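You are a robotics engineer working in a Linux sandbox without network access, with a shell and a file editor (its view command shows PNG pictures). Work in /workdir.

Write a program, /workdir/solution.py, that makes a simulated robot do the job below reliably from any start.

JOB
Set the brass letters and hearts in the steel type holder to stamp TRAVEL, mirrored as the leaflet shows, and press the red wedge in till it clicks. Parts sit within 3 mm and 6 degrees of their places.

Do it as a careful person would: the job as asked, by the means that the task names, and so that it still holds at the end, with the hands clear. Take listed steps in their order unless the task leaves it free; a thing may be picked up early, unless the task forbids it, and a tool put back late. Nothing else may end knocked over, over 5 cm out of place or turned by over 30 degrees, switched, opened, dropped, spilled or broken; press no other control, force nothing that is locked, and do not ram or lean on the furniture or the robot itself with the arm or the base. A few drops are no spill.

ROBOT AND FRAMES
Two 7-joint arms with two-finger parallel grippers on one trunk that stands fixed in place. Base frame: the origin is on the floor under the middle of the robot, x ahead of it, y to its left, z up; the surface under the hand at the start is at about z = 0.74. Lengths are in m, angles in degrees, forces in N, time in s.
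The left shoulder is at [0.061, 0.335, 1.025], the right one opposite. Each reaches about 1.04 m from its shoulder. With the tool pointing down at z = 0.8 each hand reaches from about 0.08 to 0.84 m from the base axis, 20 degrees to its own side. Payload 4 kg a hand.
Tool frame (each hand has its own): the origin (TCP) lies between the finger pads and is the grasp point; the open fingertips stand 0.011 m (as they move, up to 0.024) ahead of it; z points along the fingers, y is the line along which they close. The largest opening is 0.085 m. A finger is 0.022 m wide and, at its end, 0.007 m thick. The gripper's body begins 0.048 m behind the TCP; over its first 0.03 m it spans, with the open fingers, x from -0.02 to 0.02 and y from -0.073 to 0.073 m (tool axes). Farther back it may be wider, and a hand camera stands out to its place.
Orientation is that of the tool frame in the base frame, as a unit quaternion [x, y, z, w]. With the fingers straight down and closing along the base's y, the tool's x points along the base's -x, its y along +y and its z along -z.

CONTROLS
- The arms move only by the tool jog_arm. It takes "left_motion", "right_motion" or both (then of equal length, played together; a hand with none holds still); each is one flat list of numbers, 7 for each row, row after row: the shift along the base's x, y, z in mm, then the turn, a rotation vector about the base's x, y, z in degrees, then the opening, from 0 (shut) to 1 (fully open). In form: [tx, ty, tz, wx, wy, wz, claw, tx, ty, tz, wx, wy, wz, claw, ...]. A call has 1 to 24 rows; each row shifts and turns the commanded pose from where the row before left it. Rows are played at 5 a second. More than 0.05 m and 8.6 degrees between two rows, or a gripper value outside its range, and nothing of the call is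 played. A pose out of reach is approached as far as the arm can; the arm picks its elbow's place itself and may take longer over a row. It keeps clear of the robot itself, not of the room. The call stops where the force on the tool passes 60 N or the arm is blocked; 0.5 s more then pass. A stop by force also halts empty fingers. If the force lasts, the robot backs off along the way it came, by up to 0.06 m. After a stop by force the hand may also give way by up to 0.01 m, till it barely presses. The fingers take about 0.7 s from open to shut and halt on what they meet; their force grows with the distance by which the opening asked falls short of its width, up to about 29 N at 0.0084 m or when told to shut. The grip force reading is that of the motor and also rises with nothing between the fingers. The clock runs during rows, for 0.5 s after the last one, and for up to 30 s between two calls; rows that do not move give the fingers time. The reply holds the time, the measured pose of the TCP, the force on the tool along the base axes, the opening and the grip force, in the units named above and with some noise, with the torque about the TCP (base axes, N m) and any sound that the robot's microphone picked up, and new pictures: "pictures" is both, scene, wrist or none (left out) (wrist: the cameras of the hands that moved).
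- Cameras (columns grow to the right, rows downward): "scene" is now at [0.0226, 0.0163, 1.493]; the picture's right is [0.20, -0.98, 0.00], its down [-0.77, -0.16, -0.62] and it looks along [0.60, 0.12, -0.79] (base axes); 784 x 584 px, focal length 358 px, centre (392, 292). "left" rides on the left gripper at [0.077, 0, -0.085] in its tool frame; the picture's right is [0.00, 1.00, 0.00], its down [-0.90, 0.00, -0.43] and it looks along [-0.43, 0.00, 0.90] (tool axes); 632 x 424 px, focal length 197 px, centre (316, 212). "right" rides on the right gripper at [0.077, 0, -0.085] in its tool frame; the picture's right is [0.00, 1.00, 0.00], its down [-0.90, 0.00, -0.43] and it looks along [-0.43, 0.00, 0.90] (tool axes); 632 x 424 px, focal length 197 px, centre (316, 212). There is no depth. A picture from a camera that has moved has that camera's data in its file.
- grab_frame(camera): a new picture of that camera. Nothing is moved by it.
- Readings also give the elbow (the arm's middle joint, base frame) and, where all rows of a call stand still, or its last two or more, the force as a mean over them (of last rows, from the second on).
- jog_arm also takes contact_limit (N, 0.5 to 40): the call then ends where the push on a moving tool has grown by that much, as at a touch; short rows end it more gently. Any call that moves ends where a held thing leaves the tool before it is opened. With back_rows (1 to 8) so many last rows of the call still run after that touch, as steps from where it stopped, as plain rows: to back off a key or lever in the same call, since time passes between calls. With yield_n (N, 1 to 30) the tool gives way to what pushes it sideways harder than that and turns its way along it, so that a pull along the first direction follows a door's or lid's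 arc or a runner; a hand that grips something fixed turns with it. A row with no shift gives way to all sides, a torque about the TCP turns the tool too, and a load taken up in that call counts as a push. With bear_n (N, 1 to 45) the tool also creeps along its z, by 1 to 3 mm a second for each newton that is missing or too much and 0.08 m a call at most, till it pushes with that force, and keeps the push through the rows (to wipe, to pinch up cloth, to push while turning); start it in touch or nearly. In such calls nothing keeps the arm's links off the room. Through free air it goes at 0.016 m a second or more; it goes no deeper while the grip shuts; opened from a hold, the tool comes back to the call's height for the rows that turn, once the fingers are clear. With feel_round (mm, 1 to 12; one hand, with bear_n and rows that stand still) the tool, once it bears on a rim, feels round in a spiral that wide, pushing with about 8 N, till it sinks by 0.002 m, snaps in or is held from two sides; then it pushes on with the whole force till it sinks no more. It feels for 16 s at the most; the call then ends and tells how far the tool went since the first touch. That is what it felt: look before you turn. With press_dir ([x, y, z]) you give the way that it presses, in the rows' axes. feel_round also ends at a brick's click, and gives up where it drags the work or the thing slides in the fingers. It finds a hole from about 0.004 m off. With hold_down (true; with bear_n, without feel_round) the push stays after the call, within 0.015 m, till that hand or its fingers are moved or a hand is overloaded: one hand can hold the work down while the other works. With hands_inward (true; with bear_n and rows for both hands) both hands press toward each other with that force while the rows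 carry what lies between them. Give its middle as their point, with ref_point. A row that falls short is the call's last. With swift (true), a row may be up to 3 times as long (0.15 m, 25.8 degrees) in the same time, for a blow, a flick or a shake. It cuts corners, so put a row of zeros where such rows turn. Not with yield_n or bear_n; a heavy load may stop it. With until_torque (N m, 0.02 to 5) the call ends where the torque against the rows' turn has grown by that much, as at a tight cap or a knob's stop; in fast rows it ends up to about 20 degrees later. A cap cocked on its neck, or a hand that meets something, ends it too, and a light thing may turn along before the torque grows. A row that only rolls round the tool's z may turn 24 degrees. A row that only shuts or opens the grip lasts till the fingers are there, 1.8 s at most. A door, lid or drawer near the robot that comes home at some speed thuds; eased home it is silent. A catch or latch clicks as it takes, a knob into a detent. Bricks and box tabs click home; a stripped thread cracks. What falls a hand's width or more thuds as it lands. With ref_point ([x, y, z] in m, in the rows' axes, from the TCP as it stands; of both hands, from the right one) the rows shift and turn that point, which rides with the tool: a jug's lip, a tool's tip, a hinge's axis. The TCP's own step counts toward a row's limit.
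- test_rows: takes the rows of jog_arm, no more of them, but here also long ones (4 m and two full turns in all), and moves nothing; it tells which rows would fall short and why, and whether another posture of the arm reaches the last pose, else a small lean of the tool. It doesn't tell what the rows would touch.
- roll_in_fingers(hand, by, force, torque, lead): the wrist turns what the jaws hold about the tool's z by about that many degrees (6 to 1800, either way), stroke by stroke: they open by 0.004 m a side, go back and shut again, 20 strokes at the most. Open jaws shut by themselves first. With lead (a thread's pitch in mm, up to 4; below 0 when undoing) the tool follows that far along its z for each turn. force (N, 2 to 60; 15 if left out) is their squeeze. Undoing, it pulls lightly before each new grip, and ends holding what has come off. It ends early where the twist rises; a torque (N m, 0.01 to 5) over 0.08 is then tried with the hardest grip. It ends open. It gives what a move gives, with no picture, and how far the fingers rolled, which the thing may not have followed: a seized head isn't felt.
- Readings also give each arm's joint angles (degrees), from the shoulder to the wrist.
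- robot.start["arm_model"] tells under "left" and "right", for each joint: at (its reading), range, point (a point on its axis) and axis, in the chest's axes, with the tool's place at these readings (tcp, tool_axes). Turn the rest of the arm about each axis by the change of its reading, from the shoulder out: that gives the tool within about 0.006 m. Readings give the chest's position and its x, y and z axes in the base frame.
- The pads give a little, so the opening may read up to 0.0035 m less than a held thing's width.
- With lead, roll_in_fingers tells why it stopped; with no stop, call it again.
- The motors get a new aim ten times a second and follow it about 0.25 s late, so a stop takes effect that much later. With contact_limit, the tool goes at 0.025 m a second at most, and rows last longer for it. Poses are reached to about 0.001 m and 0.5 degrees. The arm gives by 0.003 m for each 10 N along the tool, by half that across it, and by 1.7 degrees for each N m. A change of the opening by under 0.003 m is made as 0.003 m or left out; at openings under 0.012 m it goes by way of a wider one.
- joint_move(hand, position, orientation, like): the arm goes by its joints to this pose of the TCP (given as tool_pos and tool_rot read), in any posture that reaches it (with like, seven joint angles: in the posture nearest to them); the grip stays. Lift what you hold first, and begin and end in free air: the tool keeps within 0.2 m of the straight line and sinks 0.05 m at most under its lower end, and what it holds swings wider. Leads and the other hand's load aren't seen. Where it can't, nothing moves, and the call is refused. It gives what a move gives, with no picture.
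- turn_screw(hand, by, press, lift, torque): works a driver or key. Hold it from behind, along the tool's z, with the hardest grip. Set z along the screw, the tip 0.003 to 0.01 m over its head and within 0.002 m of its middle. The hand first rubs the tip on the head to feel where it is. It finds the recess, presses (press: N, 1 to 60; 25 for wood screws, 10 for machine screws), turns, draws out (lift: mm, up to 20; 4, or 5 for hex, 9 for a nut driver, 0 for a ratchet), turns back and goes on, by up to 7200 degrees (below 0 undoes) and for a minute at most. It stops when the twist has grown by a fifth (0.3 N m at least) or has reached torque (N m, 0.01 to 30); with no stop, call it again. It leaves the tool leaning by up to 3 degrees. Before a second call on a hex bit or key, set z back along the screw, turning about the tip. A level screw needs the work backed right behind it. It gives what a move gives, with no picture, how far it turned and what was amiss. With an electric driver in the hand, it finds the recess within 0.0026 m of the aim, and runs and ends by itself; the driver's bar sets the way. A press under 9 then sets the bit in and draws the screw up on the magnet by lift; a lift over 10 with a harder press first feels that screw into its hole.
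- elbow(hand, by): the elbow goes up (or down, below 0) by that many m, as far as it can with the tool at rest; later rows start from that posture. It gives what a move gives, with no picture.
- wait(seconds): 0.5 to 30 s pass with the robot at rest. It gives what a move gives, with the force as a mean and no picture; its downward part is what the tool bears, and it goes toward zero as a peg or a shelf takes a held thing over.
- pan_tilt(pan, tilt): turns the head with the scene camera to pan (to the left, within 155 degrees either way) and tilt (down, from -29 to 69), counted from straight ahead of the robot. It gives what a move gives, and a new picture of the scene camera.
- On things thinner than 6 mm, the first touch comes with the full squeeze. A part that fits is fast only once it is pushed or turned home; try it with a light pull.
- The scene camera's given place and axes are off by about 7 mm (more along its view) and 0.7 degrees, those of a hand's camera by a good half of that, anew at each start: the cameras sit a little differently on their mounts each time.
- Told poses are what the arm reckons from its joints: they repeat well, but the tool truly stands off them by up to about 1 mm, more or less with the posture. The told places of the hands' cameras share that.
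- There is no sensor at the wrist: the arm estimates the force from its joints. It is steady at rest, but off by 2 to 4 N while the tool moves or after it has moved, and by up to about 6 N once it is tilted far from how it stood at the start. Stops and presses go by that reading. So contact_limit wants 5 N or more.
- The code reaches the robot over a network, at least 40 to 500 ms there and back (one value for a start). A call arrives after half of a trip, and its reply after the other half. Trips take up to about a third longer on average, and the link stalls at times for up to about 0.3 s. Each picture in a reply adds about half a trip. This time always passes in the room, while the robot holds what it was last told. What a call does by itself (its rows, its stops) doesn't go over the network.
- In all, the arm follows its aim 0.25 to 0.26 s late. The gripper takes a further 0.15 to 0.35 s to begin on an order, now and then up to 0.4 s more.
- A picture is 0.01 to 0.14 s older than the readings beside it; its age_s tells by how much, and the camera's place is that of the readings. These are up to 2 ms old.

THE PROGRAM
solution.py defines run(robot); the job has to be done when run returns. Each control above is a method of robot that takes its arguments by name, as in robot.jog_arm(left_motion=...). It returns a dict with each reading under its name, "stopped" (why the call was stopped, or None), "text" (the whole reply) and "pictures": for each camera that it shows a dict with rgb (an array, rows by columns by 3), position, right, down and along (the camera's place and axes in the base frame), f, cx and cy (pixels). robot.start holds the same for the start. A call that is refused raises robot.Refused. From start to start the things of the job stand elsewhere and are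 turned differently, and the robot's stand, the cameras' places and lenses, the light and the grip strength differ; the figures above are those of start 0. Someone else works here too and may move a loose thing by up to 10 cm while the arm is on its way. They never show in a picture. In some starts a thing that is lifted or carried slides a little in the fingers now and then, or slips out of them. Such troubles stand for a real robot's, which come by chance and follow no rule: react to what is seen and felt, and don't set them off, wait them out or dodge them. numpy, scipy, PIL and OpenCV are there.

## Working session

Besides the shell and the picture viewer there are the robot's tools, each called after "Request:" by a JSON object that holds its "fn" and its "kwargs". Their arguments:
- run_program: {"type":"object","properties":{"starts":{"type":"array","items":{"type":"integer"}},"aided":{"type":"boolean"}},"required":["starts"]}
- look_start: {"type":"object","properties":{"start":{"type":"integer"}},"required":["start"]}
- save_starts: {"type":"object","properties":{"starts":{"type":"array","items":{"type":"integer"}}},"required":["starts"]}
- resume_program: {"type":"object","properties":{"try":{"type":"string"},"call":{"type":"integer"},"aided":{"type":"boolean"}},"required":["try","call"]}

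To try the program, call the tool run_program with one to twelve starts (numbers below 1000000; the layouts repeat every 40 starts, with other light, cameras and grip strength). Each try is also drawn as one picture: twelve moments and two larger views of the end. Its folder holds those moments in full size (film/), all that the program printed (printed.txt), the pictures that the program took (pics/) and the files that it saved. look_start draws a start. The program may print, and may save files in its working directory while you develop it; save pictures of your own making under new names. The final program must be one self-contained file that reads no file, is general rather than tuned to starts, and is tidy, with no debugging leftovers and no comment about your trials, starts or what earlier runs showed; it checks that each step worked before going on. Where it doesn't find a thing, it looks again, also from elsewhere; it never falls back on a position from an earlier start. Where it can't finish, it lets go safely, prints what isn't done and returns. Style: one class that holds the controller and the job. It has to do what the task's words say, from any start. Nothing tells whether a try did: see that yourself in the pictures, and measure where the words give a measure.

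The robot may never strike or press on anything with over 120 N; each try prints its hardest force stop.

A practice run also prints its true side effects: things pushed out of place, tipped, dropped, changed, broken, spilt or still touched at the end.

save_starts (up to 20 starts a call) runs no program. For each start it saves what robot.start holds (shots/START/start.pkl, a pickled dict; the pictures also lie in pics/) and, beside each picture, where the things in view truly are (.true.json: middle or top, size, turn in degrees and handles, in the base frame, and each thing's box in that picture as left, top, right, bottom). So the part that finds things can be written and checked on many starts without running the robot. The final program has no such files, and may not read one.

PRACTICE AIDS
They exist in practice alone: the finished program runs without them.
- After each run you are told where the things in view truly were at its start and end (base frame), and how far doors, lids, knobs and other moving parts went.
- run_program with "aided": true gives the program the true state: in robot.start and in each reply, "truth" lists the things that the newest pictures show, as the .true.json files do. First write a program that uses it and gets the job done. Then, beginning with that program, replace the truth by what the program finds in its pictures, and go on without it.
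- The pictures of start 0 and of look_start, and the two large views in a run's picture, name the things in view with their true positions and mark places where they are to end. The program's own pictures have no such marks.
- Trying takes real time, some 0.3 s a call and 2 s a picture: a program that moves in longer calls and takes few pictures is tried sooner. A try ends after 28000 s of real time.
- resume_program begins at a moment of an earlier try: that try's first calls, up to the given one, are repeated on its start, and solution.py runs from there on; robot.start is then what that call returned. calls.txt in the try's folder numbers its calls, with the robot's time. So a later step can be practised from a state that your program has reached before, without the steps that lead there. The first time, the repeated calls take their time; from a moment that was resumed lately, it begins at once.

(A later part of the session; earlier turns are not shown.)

```bash
cd /workdir && cat src/60_job.py; cat build.py; cat dev.py; cat devdrop.py; cat an.sh
```

```text
    # ---------------------------------------------------------------- handling

    def dropped(self):
        """Whether the fingers have lost the part that they were carrying."""
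        return self.held is not None and self.state[f"{self.held.hand}_finger_gap"] < 10 * MM

    def take(self, grip):
        """Picks a part up. Tells whether the hand has it."""
        hand, (position, axes) = grip.hand, grip.pose
        above = (position + 26 * MM * UP, axes)
        if not self.travel(hand, above, gap=grip.opening):
            return False
        self.parts = [part for part in self.parts if part is not grip.part]
        self.settle(hand, above)
        self.shift(hand, (position[2] - self.pose(hand)[0][2]) * UP, step=5 * MM, contact_limit=8)
        if self.pose(hand)[0][2] < position[2] + 2 * MM:
            self.settle(hand, grip.pose)
            self.play(hand, [], gap=0.0, rest=2)
            self.held = grip
            grip.seat = self.seat_of(grip.part, (self.pose(hand)[0], axes))
            if not self.dropped() and (grip.goal or self.state[f"{hand}_finger_gap"] < grip.width + 3 * MM):
                self.shift(hand, 30 * MM * UP, step=10 * MM)
                if not self.dropped():
                    return True
        if grip.goal or not self.held:
            self.unreached.append((hand, grip.pose))
        self.let_go(grip)
        return False

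    def let_go(self, grip):
        """Opens the fingers, draws them up, and leaves a lead to the part that was in them."""
        centre = self.over(self.compose(self.pose(grip.hand), grip.seat)[0], TYPE_HEIGHT / 2)
        self.parts.append(self.new_part("wedge" if grip.part.kind == "wedge" else None, centre))
        self.last_seen[grip.part.kind] = centre
        self.examined = [entry for entry in self.examined if self.apart(entry[1], centre) > 0.15]
        self.held = None
        self.play(grip.hand, [], gap=min(grip.opening, grip.width + 9 * MM), rest=1)
        self.shift(grip.hand, 28 * MM * UP, step=10 * MM)

    def put_down(self, goal):
        """Sets the held part on the table at a pose, or turned from it if the arm doesn't get there."""
        grip = self.held
        for turn in (0, 40, -40, 90, -90, 180):
            position, axes = self.tool_for(grip.seat, (goal[0], self.turn(UP, turn) @ goal[1]))
            if turn and self.burden(grip.hand, (position, axes)) + self.crowding((position, axes), 0, self.boxes()) > 8:
                continue
            if self.travel(grip.hand, (position + 18 * MM * UP, axes)) or self.dropped():
                break
        if not self.dropped():
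            left = self.pose(grip.hand)[0][2] - position[2] + 2.5 * MM
            self.shift(grip.hand, -left * UP, step=3 * MM, contact_limit=6)
        self.let_go(grip)

    def set_aside(self):
        """Puts the held part down on a free spot, to be taken afresh."""
        grip = self.held
        if self.dropped():
            return self.let_go(grip)
        position, axes = self.compose(self.pose(grip.hand), grip.seat)
        self.put_down(self.resting(grip.part, self.free_spots(position)[0], axes))

    def glance_at_holder(self, place):
        """Checks the holder's pose with the tool turned as it will be to set the held part. Tells whether it could."""
        end = np.sign(place[0][0]) * HOLDER_SIZE[0] / 2
        stretch = np.array([(end * share, side * HOLDER_SIZE[1] / 2, HOLDER_SIZE[2])
                            for share in (1.05, -0.25) for side in (-1, 1)])
        near = self.tool_for(self.held.seat, self.compose(self.holder, place))
        eyes = [(self.holder[0] + self.holder[1] @ (along, 0, height), (height - 0.17) / 0.02)
                for along in np.arange(-0.2, 0.2, 0.01) for height in (0.15, 0.17, 0.19, 0.21)
                if height - (near[1] @ CAMERA_MOUNT)[2] > CRUISE - 8 * MM]
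        view = self.look(self.held.hand, self.holder[0] + stretch @ self.holder[1].T, eyes, near, turning=False)
        pose, clarity = self.fit_holder(view, self.holder, (7 * MM, 7 * MM)) if view else (None, 0)
        if clarity < HOLDER_CLARITY or self.apart(pose[0], self.holder[0]) > 3 * MM:
            return False
        self.move_holder(pose)
        return True

    def insert(self):
        """Brings the held part over the holder, takes a last look, and sets it in its place. Tells whether it did."""
        grip, place = self.held, self.place_of(self.count)
        if (self.glance_at_holder(place) or self.view_holder(grip.hand, self.holder, 10 * MM)) and self.lower_in(place):
            self.let_go(grip)
            return True
        self.set_aside()
        return False

    def lower_in(self, place):
        """Lowers the held part into the channel and slides it up to the line. Tells whether it went in."""
        grip, hand = self.held, self.held.hand
        forward = self.holder[1][:, 0]
        wedge = grip.part.kind == "wedge"
        position, axes = self.tool_for(grip.seat, self.compose(self.holder, place))
        above = (position + (0.5 if wedge else 3) * MM * forward + 28 * MM * UP, axes)
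        if not self.travel(hand, above) or self.dropped():
            return False
        self.settle(hand, above)
        self.shift(hand, (position[2] - 0.3 * MM - self.pose(hand)[0][2]) * UP, step=3 * MM, contact_limit=8)
        reached = self.pose(hand)[0]
        if reached[2] > position[2] + 6 * MM:
            self.shift(hand, 30 * MM * UP, step=10 * MM)
            return False
        if not wedge:
            left = (position - 0.8 * MM * forward - reached) @ forward
            self.shift(hand, (reached[2] + 0.3 * MM - self.aim[hand][0][2]) * UP)
            self.shift(hand, left * forward, step=MM, rest=1)
        return True

    def point_at(self, hand, tip, shy=0.0):
        """Brings the shut fingertips, pointing down and set along the line, to a point. Gives the hand, or None.

        Where they have to lean so that their edge toward the handle is the lowest, they go farther from it by shy.
        """
        options = []
        forward, across = self.holder[1].T[:2]
        for other, sign, tilt in itertools.product(sorted(self.calibrated), (1, -1), (0, 5, -5, 10, -10, 15, -15)):
            axes = self.turn(across, tilt) @ np.array([np.cross(sign * across, -UP), sign * across, -UP]).T
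            pose = (tip + shy * (tilt < 0) * forward - SHUT_REACH * axes[:, 2], axes)
            cost = self.burden(other, pose) + abs(tilt) + (other != hand)
            options.append((cost + self.angle_between(axes, self.aim[other][1]) / 180, other, pose))
        _, hand, pose = min(options, key=lambda option: option[0])
        if not self.travel(hand, pose, gap=0.0):
            return None
        self.settle(hand, pose)
        return hand

    def close_up(self, hand):
        """Pushes the line up to the handle's end if there is a gap in it. Tells whether it did."""
        if self.count == 0 or len(self.in_line()) > self.count:
            return False
        part, centre, _ = self.in_line()[-1]
        slack = centre[0] - self.place_of(self.count - 1)[0][0]
        behind = centre[0] + part.size[0] / 2 + FINGER_HALF_WIDTH + 4 * MM
        tip = self.holder[0] + self.holder[1] @ (behind, 0, HOLDER_SIZE[2] + 4 * MM)
        if slack < 1.8 * MM or any(lead.axes is None and self.over_holder(lead.centre) for lead in self.parts):
            return False
        hand = self.point_at(hand, tip + 18 * MM * UP)
        if hand:
            if self.shift(hand, -18 * MM * UP, step=4 * MM, contact_limit=6):
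                self.shift(hand, -(slack + 5 * MM) * self.holder[1][:, 0], step=2 * MM, rest=1)
                self.shift(hand, 4 * MM * self.holder[1][:, 0])
            self.shift(hand, 25 * MM * UP)
        return True

    def press_wedge(self, hand):
        """Presses the wedge straight down with the shut fingertips, harder and harder till it clicks."""
        place = self.compose(self.holder, self.place_of(len(LINE)))[0]
        tip = place + 7.5 * MM * self.holder[1][:, 0] + UP * (WEDGE_SIZE[2] / 2 + 14 * MM)
        hand = self.point_at(hand, tip, shy=6 * MM)  # a push on its side toward the line would jam it
        if hand is None:
            return
        (position, axes), idle = self.aim[hand], self.force(hand)
        self.shift(hand, -16 * MM * UP, step=2 * MM, contact_limit=6)
        self.pressing = position[2] - self.pose(hand)[0][2] > 9 * MM  # any higher, and it isn't in its slot
        for push in range(10, 50, 5):
            if self.pressing and not self.clicked:
                self.shift(hand, 0.35 * MM * (self.force(hand) - idle) * (1, 1, 0), rest=6, bear_n=push)
        self.move(hand, (position + 15 * MM * UP, axes), step=8 * MM)
        self.pressing = False
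        self.shift(hand, 35 * MM * UP, rest=2)

    def lock(self, hand):
        """Presses the wedge if it shows in its slot behind the whole line, and looks at the result."""
        for _ in range(2):
            view = self.read_line(hand)
            top = self.compose(self.holder, self.place_of(len(LINE)))[0] + UP * WEDGE_SIZE[2] / 2
            if self.clicked or self.count < len(LINE) or not self.shows(view, self.new_part("wedge", top)):
                return
            self.press_wedge(hand)
        self.read_line(hand)

    # ---------------------------------------------------------------- the job

    def advance(self):
        """Makes one move with the part that is next in turn."""
        part = self.find(self.wanted())
        if part and not part.askew and self.strays(part):
            part = self.strays(None)[-1]
        plan = part and self.plan(part)
        if part and not plan:
            if self.setbacks > 3:
                raise RuntimeError(f"no hand can take the {part.kind}")
            part.kind, part.axes = part.kind if part.kind == "wedge" else None, None
        part = plan and self.confirm(part, plan)
        plan = part and self.plan(part, [plan.hand])
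        self.setbacks += 1
        if not plan or not self.take(plan):
            return
        self.setbacks = 0
        self.detours = self.detours + plan.detour if plan.goal else 0
        if plan.goal:
            self.put_down(plan.goal)
            return
        self.clicked = False
        if self.insert() and part.kind == "wedge":
            return self.lock(plan.hand)
        self.read_line(plan.hand)
        if self.close_up(plan.hand):
            self.read_line(plan.hand)

    def run(self):
        trouble = "it took too many moves"
        try:
            self.find_holder()
            for _ in range(MOST_MOVES):
                if not self.clicked:
                    self.advance()
        except (RuntimeError, self.robot.Refused) as error:
            trouble = error
            if self.held:
                self.set_aside()
        for hand in HANDS:
            self.park(hand)
        if not self.clicked:
            print(f"Not done, as {trouble}: {', '.join(LINE[self.count:] + ('wedge',))} still to be set.")
        elif self.count < len(LINE):
            print(f"The wedge has clicked, but the last look confirmed only {self.count} of the {len(LINE)} types.")
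        else:
            print("TRAVEL is set, and the wedge has clicked.")


def run(robot):
    TypeSetter(robot).run()
import glob,sys
def source(): return ''.join(open(f).read() for f in sorted(glob.glob('/workdir/src/*.py')))
def module():
    import types; m=types.ModuleType('sol'); s=source(); open('/workdir/tmp/sol.py','w').write(s); exec(compile(s,'/workdir/tmp/sol.py','exec'),m.__dict__); return m
def bare(m):
    import numpy as np
    b=m.TypeSetter.__new__(m.TypeSetter); b.mount={k:np.zeros(6) for k in('left','right','scene')}; b.table=.74; b.signs={}; b.stencils=b.make_stencils(); return b
if __name__=='__main__':
    s=source()
    for f in sys.argv[1:]: s+=open(f).read()
    open('/workdir/solution.py','w').write(s); compile(s,'s','exec'); print(len(s.splitlines()),'lines')


import pickle,time,traceback,inspect,resource
class Dev(TypeSetter):
    def __init__(s,robot):
        s.log=open('log.txt','w'); s.vf=open('views.seq','wb'); s.views=[]; s.truth=[]; s.t0=time.process_time()
        super().__init__(robot)
    def say(s,*a):
        print(('%6.1f '%s.state['time_s']+' '.join(map(str,a))).replace('np.float64',''),file=s.log,flush=True)
    def snapshot(s,camera):
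        r=s.robot.grab_frame(camera=camera); s.truth=r.get('truth',[])
        v=s.develop(camera,r['pictures'][camera]); v.n=len(s.views)
        s.views.append(None); pickle.dump(dict(camera=camera,pic=r['pictures'][camera],truth=s.truth,mount=s.mount[camera].copy(),pose=None if camera=='scene' else s.pose(camera),held=s.held and (s.held.part.kind,s.held.seat),holder=s.holder,count=s.count,parts=[(p.kind,p.centre,p.axes) for p in s.parts],heights=None if s.heights is None else s.heights.astype(np.float16)),s.vf); s.vf.flush()
        if len(s.views)>260: raise RuntimeError('dev limit')
        s.say('  pic',v.n,camera,[f.function for f in inspect.stack()[1:6] if f.function not in('look','run','advance')])
        return v
    def play(s,hand,poses,gap=None,rest=0,**o):
        poses=list(poses); ok=super().play(hand,poses,gap,rest,**o)
        t=s.state['text']; heard=t[t.index('heard'):][:40].split('\n')[0] if 'heard' in t else ''
        if (not ok and 'contact_limit' not in o) or heard or (s.state['stopped'] and 'contact_limit' not in o): s.say('  !! play',hand,ok,s.state['stopped'],heard,poses and np.round((s.pose(hand)[0]-poses[-1][0])/MM,1),s.state[hand+'_joint angles'],s.state[hand+'_finger_gap'])
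        return ok
    def true(s,kind,c):
        T=[t for t in s.truth if {'heart':'brass heart','wedge':'locking wedge','holder':'steel type holder'}.get(kind,'letter %s type'%kind.lower())==t['name']]
        return min(T,key=lambda t:np.linalg.norm(c-t['centre'])) if T else None
    def err(s,p):
        t=s.true(p.kind,p.centre)
        return '' if not t else ('err',*np.round((p.centre-t['centre'])/MM).astype(int).tolist(),round(s.wrap(s.heading(p.axes[:,0])-t['yaw'])),'tilt',t['tilt'])
    def solve_mount(s,hand,sights):
        r=super().solve_mount(hand,sights); s.say('mount',hand,r,sum(len(v.read) for v in sights),s.mount[hand].round(2)); return r
    def feel_table(s,hand):
        super().feel_table(hand); s.say('table',s.table,round(s.pose(hand)[0][2]-.03-SHUT_REACH,4))
    def close_up(s,hand):
        r=super().close_up(hand)
        if r: s.say('!! CLOSED UP')
        return r
    def fit_holder(s,view,guess,reach):
        p,q=super().fit_holder(view,guess,reach); t=s.true('holder',p[0]); d=s.relative(guess,p)
        s.say('  holder q %.3f'%q,'moved',(d[0][:2]/MM).round(1),round(s.heading(d[1][:,0]),1),t and ('err',(((p[0]-.0385*p[1][:,0]-t['centre'])@p[1])[:2]/MM).round(1).tolist(),round(s.wrap(s.heading(p[1][:,0])-t['yaw']),1)) or ''); return p,q
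    def fit_part(s,O,kind,c):
        r=super().fit_part(O,kind,c); O and s.say('  type',kind,len(O),c.round(3),r and (r.axes[:,2].round(2),r.axes[2].round(2),round(r.match,2),s.err(r))); return r
    def carve(s,O,kind,c):
        r=super().carve(O,kind,c); s.say('!! carve',kind,len(O),c.round(3),r and ((r.size/MM).round(),round(r.centre[2]-r.size[2]/2,3),round(s.heading(r.axes[:,0])),s.err(r))); return r
    def read_channel(s,v):
        n=s.count; super().read_channel(v)
        if s.count<n: s.say('!! COUNT FELL',n,s.count,'pic',v.n)
    def park(s,hand):
        if hand not in s.parked and s.twisted(hand): s.say('!! TWISTED',s.state[hand+'_joint angles'])
        super().park(hand)
    def let_go(s,g):
        if s.dropped(): s.say('!! LOST',g.part.kind,s.pose(g.hand)[0].round(3))
        super().let_go(g)
    def set_aside(s):
        s.say('!! ASIDE'); super().set_aside()
    def take(s,g):
        s.report('plan',g); r=super().take(g)
        if not r: s.say('!! TAKE FAILED',s.state['stopped'],s.state[g.hand+'_finger_gap'])
        return r
    def confirm(s,p,g):
        r=super().confirm(p,g)
        if not r: s.say('!! no confirm')
        return r
    def plan(s,p,hands=HANDS):
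        r=super().plan(p,hands)
        if not r: s.say('!! no plan',p.kind,p.centre.round(3))
        return r
    def lift_elbow(s,h):
        a=s.state[h+'_joint angles']; r=super().lift_elbow(h)
        if r: s.say('!! ELBOW',h,np.round(a).astype(int).tolist(),np.round(s.state[h+'_joint angles']).astype(int).tolist())
        return r
    def untwist(s,h):
        a=s.state[h+'_joint angles']; super().untwist(h); s.say('!! UNTWIST',a,s.state[h+'_joint angles'])
    def read_line(s,h):
        v=super().read_line(h); s.report('line',v); return v
    def shift(s,hand,by,step=15*MM,**o):
        r=super().shift(hand,by,step,**o); f=inspect.currentframe().f_back
        if f.f_code.co_name=='lower_in' and step in(3*MM,MM): s.report('down' if step>MM else 'slid',f.f_locals['position'])
        if 'bear_n' in o: s.report('press',f.f_locals['position'])
        return r
    def report(s,what,v):
        h=s.held and s.held.hand
        if what=='plan':
            if not v: return s.say('!! no plan/confirm')
            y,l=s.yaw_and_lean(v.pose[1]); s.say('PLAN',v.part.kind,v.hand,'goal' if v.goal else 'insert',v.part.centre.round(3),'cost %.1f yaw %.0f lean %.0f open %.0f'%(v.cost,y,np.linalg.norm(l),v.opening/MM),'match %.2f'%v.part.match,s.err(v.part),np.round(s.state[v.hand+'_joint angles'][:3]))
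        elif what=='seat': s.say('  seat',None if v is None else (((v[0]-s.held.seat[0])/MM).round(1),s.rotation_vector(v[1]@s.held.seat[1].T).round(1)))
        elif what in('down','slid'): s.say('  '+what,((s.pose(h)[0]-v)@s.holder[1]/MM).round(1),s.force(h),s.state['stopped'] and 'STOP')
        elif what=='press':
            h=[k for k in HANDS if k not in s.parked][0]; s.say('  press',((s.pose(h)[0]-v)@s.holder[1]/MM).round(1),s.force(h),s.clicked,(s.pose(h)[1][:,2]@s.holder[1])[:2].round(2))
        elif what=='line': s.say('LINE',s.count,' '.join('%s(%.1f,%.1f,%.0f)'%(p.kind,(c[0]-s.place_of(min(i,8))[0][0])/MM,c[1]/MM,s.heading(a[:,0])) for i,(p,c,a) in enumerate(s.in_line())))
def run(robot):
    d=Dev(robot)
    try: d.run()
    except Exception: print(traceback.format_exc()[-900:]); d.say(traceback.format_exc())
    print('pics',len(d.views),'cpu',round(time.process_time()-d.t0),'MB',resource.getrusage(0).ru_maxrss>>10)


class Drop(Dev):
    P=0.3
    def __init__(s,robot):
        super().__init__(robot); s.rng=np.random.default_rng(int(robot.start['pictures']['scene']['rgb'].sum())%100000); s.drops=0
    def take(s,g):
        r=super().take(g); s.fuse=s.rng.integers(0,3) if s.rng.random()<s.P and s.drops<5 else -1
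        if s.drops==0 and s.count>=1: s.fuse=s.rng.integers(0,2)
        return r
    def follow(s,hand,waypoints,**o):
        if s.held and not s.dropped():
            s.fuse-=1
            if s.fuse==-1:
                poses=s.route(hand,waypoints); k=s.rng.integers(0,len(poses)+1)
                s.play(hand,poses[:k]); p,a=s.aim[hand]
                if p[2]>s.table+.06:
                    b=s.turn(a[:,1],s.rng.uniform(-40,40))@s.turn(a[:,0],s.rng.uniform(-15,15))@a
                    if np.isfinite(s.strain(hand,(p,b))): s.move(hand,(p,b))
                s.play(hand,[],gap=26*MM,rest=2); s.move(hand,(p,a),gap=0.0,rest=4); s.drops+=1
                s.say('!! DEV DROP',s.held.part.kind,p.round(3)); return False
        return super().follow(hand,waypoints,**o)
Dev=Drop
#!/bin/bash
# an.sh RUNPREFIX : only the unusual lines
for d in runs/$1*; do echo "== $d drops $(grep -c 'DEV DROP' $d/log.txt) lost $(grep -c LOST $d/log.txt) goal $(grep -c 'PLAN.* goal' $d/log.txt)"; grep -E "!!|mount .* False|Trace|Error|q 0\.0|  type .*None" $d/log.txt | grep -v "heard: snap\|ASIDE\|left the tool\|DEV DROP\|LOST" | sed 's/array//g; s/  */ /g; s/[()'"'"']//g' | cut -c1-${2:-150} | head -${3:-14}; done
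```

```bash
cd /workdir && cat src/40_vision.py
```

```text
    # ---------------------------------------------------------------- pictures

    def develop(self, camera, picture):
        """A picture with its camera's corrected place, its colours balanced on the table, and colour masks."""
        rgb = picture["rgb"].astype(np.float32)
        view = SimpleNamespace(camera=camera, focal=picture["f"], centre=np.array([picture["cx"], picture["cy"]]) - 0.5,
                               told=(np.array(picture["position"]),
                                     np.array([picture[name] for name in ("right", "down", "along")]).T),
                               rows=len(rgb) if camera == "scene" else FREE_ROWS)
        self.place_camera(view, self.mount[camera])
        sample = rgb[:view.rows:4, ::4].reshape(-1, 3) + 1
        sample = sample[sample.sum(1) > np.median(sample.sum(1))]
        view.rgb = rgb / np.median(sample / sample.mean(1, keepdims=True), axis=0).astype(np.float32)
        red, green, blue = cv2.split(cv2.GaussianBlur(view.rgb, (0, 0), 0.6))
        view.gold = red + green - 1.2 * blue
        view.shade = np.log(red + green + blue + 30)
        rosy, yellow = (red - green) / (red + green + 20), (green - blue) / (green + blue + 15)
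        view.redness = rosy - 0.7 * np.maximum(yellow, 0)
        view.brassiness = yellow - 0.6 * np.maximum(rosy - 0.15, 0)
        return view

    def place_camera(self, view, mount):
        position, axes = view.told
        view.position, view.axes = position + axes @ mount[:3] * MM, axes @ self.rotation(mount[3:])

    @staticmethod
    def project(view, points):
        local = (points - view.position) @ view.axes
        return view.centre + view.focal * local[..., :2] / np.maximum(local[..., 2:], 1e-3)

    @staticmethod
    def cast(view, pixels, height):
        """The points at a height that show at these pixels."""
        flat = (np.asarray(pixels, float) - view.centre) / view.focal
        rays = np.concatenate([flat, np.ones_like(flat[..., :1])], -1) @ view.axes.T
        return view.position + rays * (height - view.position[2]) / np.minimum(rays[..., 2:], -0.05)

    def in_sight(self, view, points, margin=2):
        pixels = self.project(view, points)
        return np.all((pixels > margin) & (pixels < np.array([view.rgb.shape[1], view.rows]) - 1 - margin), -1)

    @staticmethod
    def lattice(pose, half, step):
        """Points in the xy plane of a pose, as an array with y down its rows and x along its columns."""
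        x, y = (step * np.arange(-round(extent / step), round(extent / step) + 1) for extent in half)
        return pose[0] + x[None, :, None] * pose[1][:, 0] + y[:, None, None] * pose[1][:, 1]

    def flatten(self, view, image, points):
        pixels = self.project(view, points).astype(np.float32)
        return cv2.remap(image.astype(np.float32), pixels, None, cv2.INTER_LINEAR, borderMode=cv2.BORDER_REPLICATE)

    def paint(self, view, mask, box, value=1):
        centre, axes, size = box
        corners = self.project(view, centre + (CORNERS * size) @ axes.T)
        cv2.fillConvexPoly(mask, cv2.convexHull(np.round(corners).astype(np.int32)), value)

    def covered(self, view):
        """The mask of what the known parts fill in a picture."""
        mask = np.zeros(view.shade.shape, np.uint8)
        margin = (10 if view.camera == "scene" else 2) * MM
        for part in self.parts:
            if part.axes is not None and self.in_sight(view, part.centre, -40):
                self.paint(view, mask, (part.centre, part.axes, part.size + margin))
        return mask

    def blobs(self, view, mask, height=None):
        """The patches of a mask, large enough for a part, that no known part explains; each with its place."""
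        found = []
        kernel = np.ones((3, 3), np.uint8)
        mask = cv2.morphologyEx(mask.astype(np.uint8), cv2.MORPH_CLOSE, kernel) & ~self.covered(view)
        mask = cv2.morphologyEx(mask[:view.rows], cv2.MORPH_OPEN, kernel)
        for outline in cv2.findContours(mask, cv2.RETR_EXTERNAL, cv2.CHAIN_APPROX_SIMPLE)[0]:
            hull = cv2.convexHull(outline)[:, 0]
            centre = self.cast(view, (hull.min(0) + hull.max(0)) / 2, height or self.table + TYPE_HEIGHT / 2)
            ray = centre - view.position
            scale = (ray @ view.axes[:, 2]) ** 3 / np.linalg.norm(ray) / view.focal ** 2
            size = np.sqrt(max(scale, 0) * (cv2.contourArea(hull) + cv2.arcLength(hull, True) / 2))
            if size > 11 * MM:
                whole = hull.min() > 0 and np.all(hull.max(0) < np.array(mask.shape[::-1]) - 1)
                found.append(SimpleNamespace(hull=hull, centre=centre, size=size, whole=whole))
        return found

    # ---------------------------------------------------------------- reading the types

    @staticmethod
    def size_of(kind):
        if kind == "wedge":
            return WEDGE_SIZE
        return np.array([TYPES[kind][0] * MM if kind else TYPE_DEPTH, TYPE_DEPTH, TYPE_HEIGHT])

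    def new_part(self, kind, centre, axes=None, match=0.0):
        """A part that was seen. Without axes it is only a lead, and without a kind some thing of brass.

        Its match is above 0 if its sign was read. A part that is askew is known only by the upright box round it.
        """
        return SimpleNamespace(kind=kind, centre=centre, axes=axes, size=self.size_of(kind), match=match,
                               askew=False, placed=False)

    def sign(self, kind, points, blur):
        """The brightness of a type's sign at points of its face."""
        if kind not in self.signs:
            outlines = [np.array([pair.split(",") for pair in text.split()], np.int32) + 150
                        for text in TYPES[kind][1].split("/")]
            self.signs[kind] = cv2.resize(cv2.fillPoly(np.zeros((300, 300), np.float32), outlines, 1.0),
                                          (100, 100), interpolation=cv2.INTER_AREA)
        image = cv2.GaussianBlur(self.signs[kind], (0, 0), blur / (0.3 * MM))
        return ndimage.map_coordinates(image, (points[:, 1::-1].T / (0.1 * MM) + 149) / 3, order=1)

    def make_stencils(self):
        """Every sign at every turn, on a disc of points a millimetre apart, ready for correlation."""
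        square = self.lattice((np.zeros(3), np.eye(3)), (12 * MM, 12 * MM), MM)
        disc = np.linalg.norm(square, axis=-1) < 12.3 * MM
        turns = np.arange(0, 360, 7.5)
        turned = np.array([square[disc] @ self.turn(UP, angle) for angle in turns])
        windows = np.all(np.abs(turned[..., :2]) < (7.2 * MM, 9.8 * MM), -1).astype(np.float32)
        signs = np.array([self.sign(kind, turned.reshape(-1, 3), 0.8 * MM).reshape(windows.shape) for kind in TYPES])
        signs = (signs - (signs * windows).sum(-1, keepdims=True) / windows.sum(-1, keepdims=True)) * windows
        signs /= np.linalg.norm(signs, axis=-1, keepdims=True)
        return SimpleNamespace(disc=disc, turns=turns, windows=windows, signs=signs.reshape(-1, disc.sum()))

    def refine(self, pose, frame, misfit, **options):
        """Shifts and turns a pose in the xy plane of a frame to where its misfit is least."""
        def moved(change):
            return pose[0] + frame[:, :2] @ change[:2] * MM, self.turn(frame[:, 2], change[2]) @ pose[1]

        fit = least_squares(lambda change: np.append(misfit(*moved(change)), change / (300, 300, 1000)), np.zeros(3),
                            ftol=1e-4, max_nfev=25, **options)
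        return *moved(fit.x), fit.cost

    def fit_face(self, view, kind, face):
        """The type whose sign lies best on the picture, starting from a pose of its face."""
        points = self.lattice((np.zeros(3), np.eye(3)), self.size_of(kind)[:2] / 2 - 1.1 * MM, 0.5 * MM).reshape(-1, 3)
        wanted = self.sign(kind, points, 0.85 * ((face[0] - view.position) @ view.axes[:, 2]) / view.focal)
        wanted = self.unit(wanted - wanted.mean())

        def misfit(centre, axes):
            seen = ndimage.map_coordinates(view.gold, self.project(view, centre + points @ axes.T).T[::-1], float, 1)
            return self.unit(seen - seen.mean()) - wanted

        centre, axes, cost = self.refine(face, face[1], misfit)
        shade = self.flatten(view, view.shade, (centre + points @ axes.T)[None])[0]
        contrast = shade[wanted > 0.6 * wanted.max()].mean() - shade[wanted < 0.6 * wanted.min()].mean()
        return self.new_part(kind, centre - axes[:, 2] * TYPE_HEIGHT / 2, axes, (1 - cost) * (contrast > 0.38))

    def read_plane(self, view, plane, half):
        """The types whose faces show in the xy plane of a pose, within half of its origin."""
        stencils = self.stencils
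        points = self.lattice(plane, np.asarray(half) + 12 * MM, MM)
        gold = cv2.GaussianBlur(self.flatten(view, view.gold, points), (0, 0), 0.5)
        inside = ndimage.minimum_filter(self.in_sight(view, points), 15)[12:-12, 12:-12]
        spots = points[12:-12, 12:-12][inside]
        patches = np.lib.stride_tricks.sliding_window_view(gold, stencils.disc.shape)[inside][:, stencils.disc]
        patches = patches - patches.mean(1, keepdims=True)
        count = stencils.windows.sum(1)
        spread = patches ** 2 @ stencils.windows.T - (patches @ stencils.windows.T) ** 2 / count
        scores = (patches @ stencils.signs.T).reshape(len(spots), len(TYPES), len(stencils.turns))
        scores /= np.sqrt(np.maximum(spread, 0) + 100 * count)[:, None]
        found = []
        best = scores.max(2)
        while best.size and best.max() > 0.7:
            distances = np.linalg.norm(spots - spots[best.max(1).argmax()], axis=1)
            near = distances < 6 * MM
            fits = []
            for index in np.argsort(-best[near].max(0))[:3]:
                spot = np.where(near, best[:, index], -1).argmax()
                axes = plane[1] @ self.turn(UP, stencils.turns[scores[spot, index].argmax()])
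                fits.append(self.fit_face(view, list(TYPES)[index], (spots[spot], axes)))
            part, rival = sorted(fits, key=lambda fit: -fit.match)[:2]
            rim = part.centre + (CORNERS[1::2] * part.size) @ part.axes.T
            if part.match > 0.88 and 1 - rival.match > 1.5 * (1 - part.match) and self.in_sight(view, rim).all():
                found.append(part)
                near = distances < 12 * MM
            best[near] = 0
        return found

    def readable(self, view, point):
        ray = point - view.position
        return np.linalg.norm(ray) < 0.28 and self.unit(ray)[2] < -0.58 and self.in_sight(view, point)

    def read_types(self, view, leads=()):
        """The types that stand upright on the table in a hand's picture: at brass patches, and at the leads."""
        areas = []
        for blob in self.blobs(view, view.brassiness > BRASS):
            outline = self.cast(view, blob.hull, self.table + TYPE_HEIGHT)
            if blob.size < 0.08:
                areas.append(((outline.min(0) + outline.max(0)) / 2, np.ptp(outline, axis=0)[:2] / 2 + 10 * MM))
        areas += [(self.over(lead, TYPE_HEIGHT), (14 * MM, 14 * MM)) for lead in leads]
        found = []
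        for middle, half in areas:
            known = half[0] < 15 * MM and any(np.linalg.norm((part.centre - middle)[:2]) < 14 * MM for part in found)
            if self.readable(view, middle) and not known:
                found += self.read_plane(view, (middle, np.eye(3)), half)
        found.sort(key=lambda part: -part.match)
        return [part for index, part in enumerate(found)
                if all(np.linalg.norm(part.centre - better.centre) > 14 * MM for better in found[:index])]

    def marking(self, view, side, size):
        """How strongly the middle of a type's side is patterned both ways: a sign is, a nick or an edge isn't."""
        shade = self.flatten(view, view.shade, self.lattice(side, size / 2 - 3.5 * MM, MM))
        return np.linalg.svd(np.reshape(np.gradient(shade), (2, -1)), compute_uv=False)[1]

    def face_type(self, box, outlines):
        """The type in a box's place, with its face on the side that is most marked."""
        size, sides = self.size_of(box.kind), []
        for order, sign in itertools.product(([0, 1, 2], [1, 2, 0], [2, 0, 1]), (1, -1)):
            axes = box.axes[:, order] * (1, sign, sign)
            side = (box.centre + axes[:, 2] * size[order[2]] / 2, axes)
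            marks = [self.marking(outline.view, side, size[order[:2]]) for outline in outlines
                     if axes[:, 2] @ self.unit(outline.view.position - side[0]) > 0.3]
            sides.append((np.mean(marks or FACE_MARKING), axes))
        axes = max(sides, key=lambda side: side[0])[1]
        fits = [self.fit_outline(outlines, box.kind, (box.centre, axes @ self.turn(UP, angle))) for angle in (0, 90)]
        return max(fits, key=lambda fit: fit.match)

    # ---------------------------------------------------------------- outlines

    def shape_of(self, kind):
        """The corners of a part in its own axes."""
        corners = CORNERS * self.size_of(kind)
        if kind != "wedge":
            return corners
        top, foot = corners[1::2], corners[::2]
        return np.vstack([top, foot + WEDGE_TAPER * UP, foot * (WEDGE_TIP / WEDGE_SIZE[0], 1, 1)])

    def outline(self, view, kind, near):
        """How far the unexplained red or brass patch nearest to a point reaches each way, and what may hide it."""
        colour, level = (view.redness, RED) if kind == "wedge" else (view.brassiness, BRASS)
        blobs = [blob for blob in self.blobs(view, colour > level, near[2]) if blob.whole and blob.size < 45 * MM]
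        blob = min(blobs, key=lambda blob: np.linalg.norm(blob.centre - near), default=None)
        if blob is None or np.linalg.norm(blob.centre - near) > 26 * MM:
            return None
        covered = self.covered(view)
        own = cv2.dilate(cv2.fillConvexPoly(np.zeros_like(covered), blob.hull, 1), None) & ~covered
        low, high = np.maximum(blob.hull.min(0) - 3, 0), blob.hull.max(0) + 4
        patch = cv2.resize((colour * own)[low[1]:high[1], low[0]:high[0]], None, fx=4, fy=4)
        hull = (cv2.convexHull(cv2.findNonZero((patch > level).astype(np.uint8)))[:, 0] - 1.5) / 4 + low
        rim = np.zeros_like(covered)
        for box in self.holder_boxes():
            self.paint(view, rim, (box[0] + UP * box[2][2] / 2, box[1], box[2] * (1, 1, 0)))
        mouth = np.append(CHANNEL_MOUTH - 3 * MM, 0)
        self.paint(view, rim, (self.holder[0] + UP * HOLDER_SIZE[2], self.holder[1], mouth), 0)
        return SimpleNamespace(view=view, reach=(hull @ RAYS.T).max(0), hides=np.array([covered, covered | rim]))

    def fit_outline(self, outlines, kind, pose):
        """The part that best fills its outlines. Its match is minus the misfit in pixels."""
        shape = self.shape_of(kind) * (1 - 1.1 * MM / self.size_of(kind))  # blur rounds the corners off

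        def misfit(centre, axes):
            corners = centre + shape @ axes.T
            low = (corners[:, 2] < self.table + HOLDER_SIZE[2] - 2 * MM).astype(int)
            errors = []
            for outline in outlines:
                pixels = self.project(outline.view, corners)
                columns, rows = np.clip(pixels + 0.5, 0, np.array(outline.hides.shape[:0:-1]) - 1).astype(int).T
                reach = pixels @ RAYS.T
                shown = outline.hides[low, rows, columns][reach.argmax(0)] == 0
                excess = reach.max(0) - outline.reach
                excess -= np.clip(excess @ shown / max(shown.sum(), 1), -1.0, 0.3)
                errors.append(np.where(shown | (excess < 0), excess, 0.1 * excess))
            return np.concatenate(errors)

        centre, axes, cost = self.refine(pose, np.eye(3), misfit, loss="soft_l1")
        part = self.new_part(kind, centre, axes, -np.sqrt(2 * cost / len(RAYS) / len(outlines)))
        part.misfits = np.abs(misfit(centre, axes)).reshape(len(outlines), -1).mean(1)
        return part

    def fit_lying(self, outlines, kind, centre):
        """Of all the ways that a part can lie flat on the table, the one that fits its outlines best."""
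        rests = [np.eye(3), self.turn((0, 1, 0), 90), self.turn((1, 0, 0), 90)]
        rests += [self.turn((1, 0, 0), 180)] if kind == "wedge" else []
        fits = []
        for rest in rests:
            start = self.over(centre, -(self.shape_of(kind) @ rest[2]).min())
            turns = range(0, 360 if kind == "wedge" and abs(rest[2, 2]) < 0.5 else 180, 45)
            fits += [self.fit_outline(outlines, kind, (start, self.turn(UP, angle) @ rest)) for angle in turns]
        return max(fits, key=lambda fit: fit.match)

    def fit_part(self, outlines, kind, centre):
        """The part flat on the table that the outlines show, leaving out those that glare has spoilt; or None."""
        if len(outlines) < 3:
            return None
        part = self.fit_lying(outlines, kind, centre)
        sound = list(itertools.compress(outlines, part.misfits < max(1.0, 2.2 * np.median(part.misfits))))
        if len(sound) < len(outlines):
            part = self.fit_lying(sound, kind, centre)
        if len(sound) < 3 or part.match < -1.5:
            return None
        return part if kind == "wedge" else self.face_type(part, sound)

    def carve(self, views, kind, centre):
        """For a part that lies askew: the upright box round the space that the views agree it fills; or None."""
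        step = 1.5 * MM
        square = self.lattice((self.over(centre), np.eye(3)), (33 * MM, 33 * MM), step)
        points = np.concatenate([square + height * UP for height in np.arange(step, 60 * MM, step)])
        ayes = noes = 0
        for view in views:
            colour = cv2.morphologyEx(self.colour_of(view, kind).astype(np.uint8), cv2.MORPH_CLOSE, np.ones((9, 9)))
            coloured, covered = (self.flatten(view, mask, points) > 0.5 for mask in (colour, self.covered(view)))
            ayes += self.in_sight(view, points) & coloured & ~covered
            noes += self.in_sight(view, points) & ~coloured
        taken = np.min([self.beyond(points, box) for box in self.boxes(only_known=True)], 0) < step
        labels, _ = ndimage.label(((ayes >= 3 + noes) & (noes < 2) & ~taken).reshape(-1, *square.shape[:2]))
        filled = points.reshape(-1, 3)[labels.ravel() == 1 + np.bincount(labels.ravel(), minlength=2)[1:].argmax()]
        if not 0.15 < len(filled) * step ** 3 / np.prod(self.size_of(kind)) < 3:
            return None
        boxes = []
        for angle in range(0, 90, 5):
            axes = self.turn(UP, angle) @ self.holder[1]
            low, high = np.percentile(filled @ axes, (1, 99), axis=0)
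            boxes.append((np.prod(high - low + step) * (0.9 if angle == 0 else 1), axes, low, high))
        _, axes, low, high = min(boxes, key=lambda box: box[0])
        part = self.new_part(kind, axes @ (low + high) / 2, axes)
        part.size, part.askew = high - low + step, True
        return part

    @staticmethod
    def colour_of(view, kind):
        return view.redness > RED if kind == "wedge" else view.brassiness > BRASS

    # ---------------------------------------------------------------- the holder

    def fit_holder(self, view, guess, span):
        """The holder's pose from the edges of its top, within a span along and across; and how clear they are."""
        step = 0.5 * MM
        rim = self.over(guess[0], HOLDER_SIZE[2])
        points = self.lattice((rim, guess[1]), HOLDER_SIZE[:2] / 2 + span + 12 * MM, step)
        shade = self.flatten(view, view.shade, points)
        coloured = self.flatten(view, (view.brassiness > BRASS) | (view.redness > RED), points) > 0
        usable = ndimage.minimum_filter(self.in_sight(view, points) & ~coloured, 7)
        maps = []
        for across in (0, 1):
            slope = np.abs(ndimage.gaussian_filter(shade, (5, 0.6) if across == 0 else (0.6, 5), (across, 1 - across)))
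            maps.append(np.sqrt(np.minimum(slope, 0.12) + 0.002) * usable)
            maps[-1] -= usable * maps[-1].sum() / max(usable.sum(), 1)
        halves = (HOLDER_SIZE[:2] / 2, CHANNEL_MOUTH / 2)
        sides = [(at, side * y, 0) for x, y in halves for side in (-1, 1) for at in np.arange(4 * MM - x, x, 4 * MM)]
        ends = [(side * x, at, 0) for x, y in halves for side in (-1, 1) for at in np.arange(2 * MM - y, y, 2 * MM)]
        middle = (np.array(shade.shape) - 1) / 2

        def read(images, shifts, angle, order=1):
            total = 0
            for image, edge in zip(images, (ends, sides)):
                places = middle + ((edge @ self.turn(UP, angle).T)[:, :2] + shifts[:, None])[..., ::-1] / step
                total = total + ndimage.map_coordinates(image, np.moveaxis(places, -1, 0), float, order).sum(1)
            return total

        shifts = self.lattice((np.zeros(3), np.eye(3)), span, MM).reshape(-1, 3)[:, :2]
        angles = np.arange(-round(span[1] / (3 * MM)), round(span[1] / (3 * MM)) + 1)
        scores = np.array([read(maps, shifts, angle, 0) for angle in angles])
        turn, shift = np.unravel_index(scores.argmax(), scores.shape)
        start = np.array([*shifts[shift] / MM, angles[turn]])
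        best = minimize(lambda change: -read(maps, change[None, :2] * MM, change[2])[0], start, method="Nelder-Mead",
                        options={"initial_simplex": start + np.vstack([np.zeros(3), 0.5 * np.eye(3)]),
                                 "xatol": 0.02, "fatol": 0.01})
        seen = read([usable.astype(float)] * 2, best.x[None, :2] * MM, best.x[2])[0]
        origin = self.over(rim) + guess[1][:, :2] @ best.x[:2] * MM
        return (origin, self.turn(UP, best.x[2]) @ guess[1]), -best.fun / max(seen, 70)

    # ---------------------------------------------------------------- the scene

    def mark_bare(self, view):
        """Marks the smooth stretches ahead in the scene picture: the bare top of the job's table, and of all tables."""
        slope = sum(ndimage.gaussian_gradient_magnitude(image, 1.0)
                    for image in (view.shade, 2 * view.redness, 2 * view.brassiness))
        regions, count = ndimage.label(ndimage.binary_opening(slope < 0.045))
        hits = []
        for middle, half in ((0.6, (0.2, 0.25)), (0.42, (0.1, 0.7))):
            ahead = self.lattice((np.array([middle, 0.0, self.table]), np.eye(3)), half, 0.01)
            columns, rows = self.project(view, ahead[self.in_sight(view, ahead)]).astype(int).T
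            hits.append(np.bincount(regions[rows, columns], minlength=count + 2)[1:])
        view.bare = ndimage.binary_dilation(regions == 1 + hits[0].argmax(), iterations=2)
        view.extent = cv2.convexHull(cv2.findNonZero(view.bare.astype(np.uint8)))
        tables = np.isin(regions, 1 + np.flatnonzero(hits[1] > 100))
        view.clear = view.bare | ndimage.binary_dilation(tables, iterations=2)

    def on_table(self, point):
        """Whether a point lies within the bounds of the bare top of the job's own table."""
        pixel = self.project(self.scene, self.over(point))
        return cv2.pointPolygonTest(self.scene.extent, pixel.tolist(), True) > -4

    def spot_parts(self, view):
        """Leads to the small brass and red things that a picture shows on the table."""
        level = 0.6 * BRASS if view.camera == "scene" else BRASS
        return [self.new_part(kind, blob.centre)
                for kind, mask in ((None, view.brassiness > level), ("wedge", view.redness > RED))
                for blob in self.blobs(view, mask) if blob.size < 55 * MM and self.on_table(blob.centre)]

    def spot_holders(self, leads):
        """Poses at which the scene picture shows a dark bar with a brown handle among parts, the likeliest first."""
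        view, step = self.scene, 4 * MM
        points = self.lattice((np.array([0.6, 0.0, self.table + 0.7 * HOLDER_SIZE[2]]), np.eye(3)), (0.35, 0.5), step)
        shade, redness, bare = (self.flatten(view, image, points) for image in (view.shade, view.redness, view.bare))
        company = 1 + sum(np.linalg.norm(points - lead.centre, axis=-1) < 0.3 for lead in leads)
        square = self.lattice((np.zeros(3), np.eye(3)), (0.18, 0.18), step)
        candidates = []
        for angle in range(0, 360, 5):
            local = square @ self.turn(UP, angle)
            beyond = np.max(np.abs(local[..., :2]) - HOLDER_SIZE[:2] / 2, -1)
            handle = np.all(np.abs(local[..., :2] + (HOLDER_SIZE[0] / 2 + 45 * MM, 0)) < (28 * MM, 7 * MM), -1)
            body, around, apart = (np.float32(ring / ring.sum()) for ring in (
                (-12 * MM < beyond) & (beyond < 0), (4 * MM < beyond) & (beyond < 16 * MM),
                (14 * MM < beyond) & (beyond < 40 * MM)))
            darkness = np.maximum(cv2.filter2D(shade, -1, around - body), 0)
            brown = cv2.filter2D(np.clip(redness, 0, 0.15), -1, np.float32(handle / handle.sum()) - body)
            score = darkness * np.maximum(brown + 0.02, 0) * cv2.filter2D(bare, -1, apart) ** 2 * company
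            place = points[np.unravel_index(score.argmax(), score.shape)]
            candidates.append((score.max(), self.over(place), self.turn(UP, angle)))
        poses = []
        for _, place, axes in sorted(candidates, key=lambda candidate: -candidate[0]):
            if all(np.linalg.norm(place - other[0]) > 0.05 for other in poses):
                poses.append((place, axes))
        return poses[:2]

    def bound_heights(self):
        """For each square centimetre of the table, how tall a thing the scene picture leaves room for there."""
        clear = cv2.morphologyEx(self.scene.clear.astype(np.uint8), cv2.MORPH_CLOSE, np.ones((5, 5), np.uint8))
        blocked = np.array([self.flatten(self.scene, clear, self.ground() + height * UP) < 0.5
                            for height in np.arange(0, 0.3, 0.01)])
        before_table = np.cumprod(blocked[0], 1) * (self.ground()[..., 0] < 0.42)
        self.bounds = 0.01 * np.cumprod(blocked, 0).sum(0) * (1 - before_table)
        self.map_heights()

    def ground(self):
        return self.lattice((np.array([MAP_HALF[0], 0.0, self.table]), np.eye(3)), MAP_HALF, 0.01)

    def map_heights(self):
        """Takes the places of the holder and the known parts out of the bounds, and widens what is left."""
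        for boxes, margin in ((self.boxes(only_known=True), 18 * MM), (self.holder_boxes(), 50 * MM)):
            for box in boxes:
                self.bounds[self.beyond(self.ground(), box) < margin] = 0
        self.heights = ndimage.gaussian_filter(ndimage.maximum_filter(ndimage.grey_opening(self.bounds, 2), 3), 0.8)

    def height_at(self, points, heights=None):
        cells = np.array([points[..., 1] + MAP_HALF[1], points[..., 0]]) / 0.01
        return ndimage.map_coordinates(self.heights if heights is None else heights, cells, order=1)
```

```bash
cd /workdir && ls runs | tail -20; ls runs/027_start126; sed -n 380,420p runs/027_start126/calls.txt | cut -c1-220; tail -40 runs/027_start126/log.txt | cut -c1-200; cat solution.py | tail -40
```

```text
025_start35
025_start36
025_start37
025_start38
025_start39
025_start40
026_start41
026_start42
026_start44
027_start102
027_start108
027_start113
027_start115
027_start116
027_start118
027_start119
027_start126
028_start108
029_start108
030_start108
calls.txt
film
film.png
log.txt
pics
printed.txt
solution.py
views.seq
380 678.3 s jog_arm
381 678.4 s grab_frame
382 680.1 s jog_arm
383 681.1 s jog_arm
384 682.2 s jog_arm
385 683.2 s jog_arm
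386 685.9 s jog_arm
387 687.3 s jog_arm
388 688.6 s jog_arm
389 692.4 s jog_arm
390 692.5 s grab_frame
391 697.0 s jog_arm
392 698.0 s jog_arm
393 699.1 s jog_arm
394 700.1 s jog_arm
395 703.0 s jog_arm
396 705.0 s jog_arm
397 707.3 s jog_arm
398 709.3 s jog_arm
399 711.3 s jog_arm
400 713.4 s jog_arm
401 715.4 s jog_arm
402 717.5 s jog_arm
403 720.0 s jog_arm
404 721.5 s jog_arm
405 723.1 s jog_arm
406 726.8 s jog_arm
407 726.9 s grab_frame
408 731.7 s jog_arm
409 734.2 s jog_arm
410 736.3 s jog_arm
411 738.3 s jog_arm
412 740.4 s jog_arm
413 742.4 s jog_arm
414 744.5 s jog_arm
415 746.5 s jog_arm
416 748.6 s jog_arm
417 750.6 s jog_arm
418 752.1 s jog_arm
419 753.8 s jog_arm
420 757.6 s jog_arm
 625.8 PLAN wedge left goal [0.536 0.168 0.748] cost 0.7 yaw 86 lean 55 open 35 match -0.27 ('err', -1, 0, 0, 180, 'tilt', 90) [-27.  63. -72.]
 645.8   pic 68 left ['look_at', 'examine', 'find']
 649.1   pic 69 left ['look_at', 'examine', 'find']
 653.1   pic 70 left ['look_at', 'examine', 'find']
 656.7   pic 71 left ['look_at', 'examine', 'find']
 660.5   pic 72 left ['look_at', 'examine', 'find']
 660.5   type wedge 5 [0.501 0.001 0.75 ] (array([0., 0., 1.]), array([0., 0., 1.]), (-0.35), ('err', 0, 0, 0, -180, 'tilt', 0))
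 664.0   pic 73 left ['look_at', 'confirm', 'confirm']
 664.0 PLAN wedge left insert [0.501 0.001 0.75 ] cost 2.8 yaw 86 lean 18 open 35 match -0.28 ('err', 1, 0, 0, -180, 'tilt', 0) [ -3.  59. -63.]
 678.3   pic 74 left ['glance_at_holder', 'insert']
 678.3   holder q 0.142 moved [-0.6 -0.1] 0.3 ('err', [-1.4, -0.5], (0.4))
 685.9   down [1.6 0.2 1.3] [-1.2 -1.1  4. ] None
 692.4   pic 75 left ['view_holder', 'read_line', 'read_line', 'lock']
 692.4   holder q 0.173 moved [0.2 0.2] -0.0 ('err', [-1.2, -0.3], (0.4))
 692.4 LINE 8 heart(-0.8,0.8,0) L(-0.6,0.7,-0) E(-0.6,0.7,-1) V(-0.6,0.2,-0) A(-0.6,0.0,0) R(-0.6,-0.0,0) T(-0.4,0.3,-0) heart(-0.2,0.0,0)
 705.0   press [  1.3   0.4 -11.3] [-3.24  1.03  8.91] False [0.17 0.  ]
 707.3   press [  1.5   0.4 -11.5] [-3.39  1.76 14.21] False [0.17 0.01]
 709.3   press [  2.    0.4 -11.7] [-3.3   2.05 18.96] False [0.18 0.01]
 711.3   press [  1.9   0.2 -12. ] [-3.45  2.06 24.3 ] False [0.18 0.02]
 713.4   press [  1.9  -0.  -12.1] [-3.71  2.39 29.42] False [0.18 0.02]
 715.4   press [  1.9  -0.  -12.2] [-4.29  3.32 34.17] False [0.18 0.02]
 717.5   press [  2.2  -0.3 -12.4] [-2.86  3.05 39.46] False [0.18 0.03]
 720.0   !! play left False stopped in row 7 (left hand): the arm was blocked; the commanded pose is now the measured one  [ 8.5 -9.1  0.2] [11.1, 76.8, -58.2, 34.2, 49.4, 76.2, 51.0] 0.0
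 720.0   press [  2.5   0.6 -11.1] [-3.14  3.26 44.19] False [0.18 0.03]
 726.8   pic 76 left ['view_holder', 'read_line', 'read_line', 'lock']
 726.8   holder q 0.169 moved [0.2 0.1] -0.2 ('err', [-0.9, -0.0], (0.2))
 726.8 LINE 8 heart(-0.5,0.3,0) L(-0.4,0.4,-0) E(-0.3,0.4,-1) V(-0.5,0.0,-0) A(-0.5,-0.1,0) R(-0.6,-0.1,0) T(-0.4,0.3,0) heart(-0.2,0.1,1)
 736.3   press [  0.8   0.7 -10.9] [0.2  1.99 8.74] False [0.17 0.01]
 738.3   press [  1.3   0.8 -10.9] [-2.03  3.64 14.32] False [0.17 0.01]
 740.4   press [  1.7   0.8 -11.3] [-1.93  3.1  18.89] False [0.17 0.01]
 742.4   press [  1.8   0.7 -11.6] [-1.91  3.01 23.9 ] False [0.17 0.01]
 744.5   press [  1.8   0.6 -11.8] [-3.39  3.99 29.48] False [0.17 0.02]
 746.5   press [  1.8   0.4 -11.8] [-2.37  4.15 33.99] False [0.17 0.02]
 748.6   press [  1.7   0.3 -11.8] [-2.72  4.4  39.11] False [0.18 0.02]
 750.6   press [  1.7   0.3 -11.9] [-3.48  4.96 44.06] False [0.17 0.03]
 752.1   !! play left True None heard: snap [  1.   -2.1 -26.9] [13.6, 78.4, -57.5, 27.5, 48.4, 80.6, 53.9] 0.0
 753.8   !! play left False None  [ -0.6  -7.3 -39. ] [14.3, 76.9, -57.6, 26.1, 47.2, 82.6, 54.6] 0.0
 757.6   pic 77 left ['view_holder', 'read_line', 'read_line', 'lock']
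 757.6   holder q 0.157 moved [0.3 0. ] 0.2 ('err', [-0.7, -0.2], (0.4))
 757.6 LINE 8 heart(-0.6,0.6,0) L(-0.5,0.7,-0) E(-0.5,0.6,-1) V(-0.6,0.2,-0) A(-0.6,0.1,0) R(-0.5,0.1,0) T(-0.4,0.4,0) heart(-0.2,0.2,1)
    def run(self):
        trouble = "it took too many moves"
        try:
            self.find_holder()
            for _ in range(MOST_MOVES):
                if not self.clicked:
                    self.advance()
        except (RuntimeError, self.robot.Refused) as error:
            trouble = error
            if self.held:
                self.set_aside()
        for hand in HANDS:
            self.park(hand)
        if not self.clicked:
            print(f"Not done, as {trouble}: {', '.join(LINE[self.count:] + ('wedge',))} still to be set.")
        elif self.count < len(LINE):
            print(f"The wedge has clicked, but the last look confirmed only {self.count} of the {len(LINE)} types.")
        else:
            print("TRAVEL is set, and the wedge has clicked.")


def run(robot):
    TypeSetter(robot).run()


def run(robot):
    b=TypeSetter(robot); h='left'; b.gap[h]=.03; b.heights=np.zeros((161,121))
    b.shift(h,.08*UP)
    b.state=robot.elbow(hand=h,by=.3); print(b.state['left_joint angles'],b.state['left_elbow'])
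    A=b.tool_axes(90); out=[]
    b.follow(h,[(np.array([.63,.13,.85]),A)])
    for depth in (2,5,8,11,14,17):
        z=.7582-depth*MM+FINGER_REACH
        b.move(h,(np.array([.625,.13,z]),A),step=.01); b.settle(h,(np.array([.625,.13,z]),A))
        b.move(h,(np.array([.609,.13,z]),A),step=.002,rest=2); p=b.pose(h)[0]; g=b.state['left_finger_gap']
        b.move(h,(np.array([.625,.13,z]),A),step=.004)
        t=[t for t in robot.grab_frame(camera='left')['truth'] if 'holder' in t['name'] and 'steel' in t['name']]
        t=t and t[0]
        print(depth,p.round(4),g,t and (t['centre'],t['yaw'],'thick',round((p[0]-g/2-(t['centre'][0]+.0385*np.cos(np.radians(t['yaw']))+.02875))*1000,1)))
    b.shift(h,.08*UP)
```

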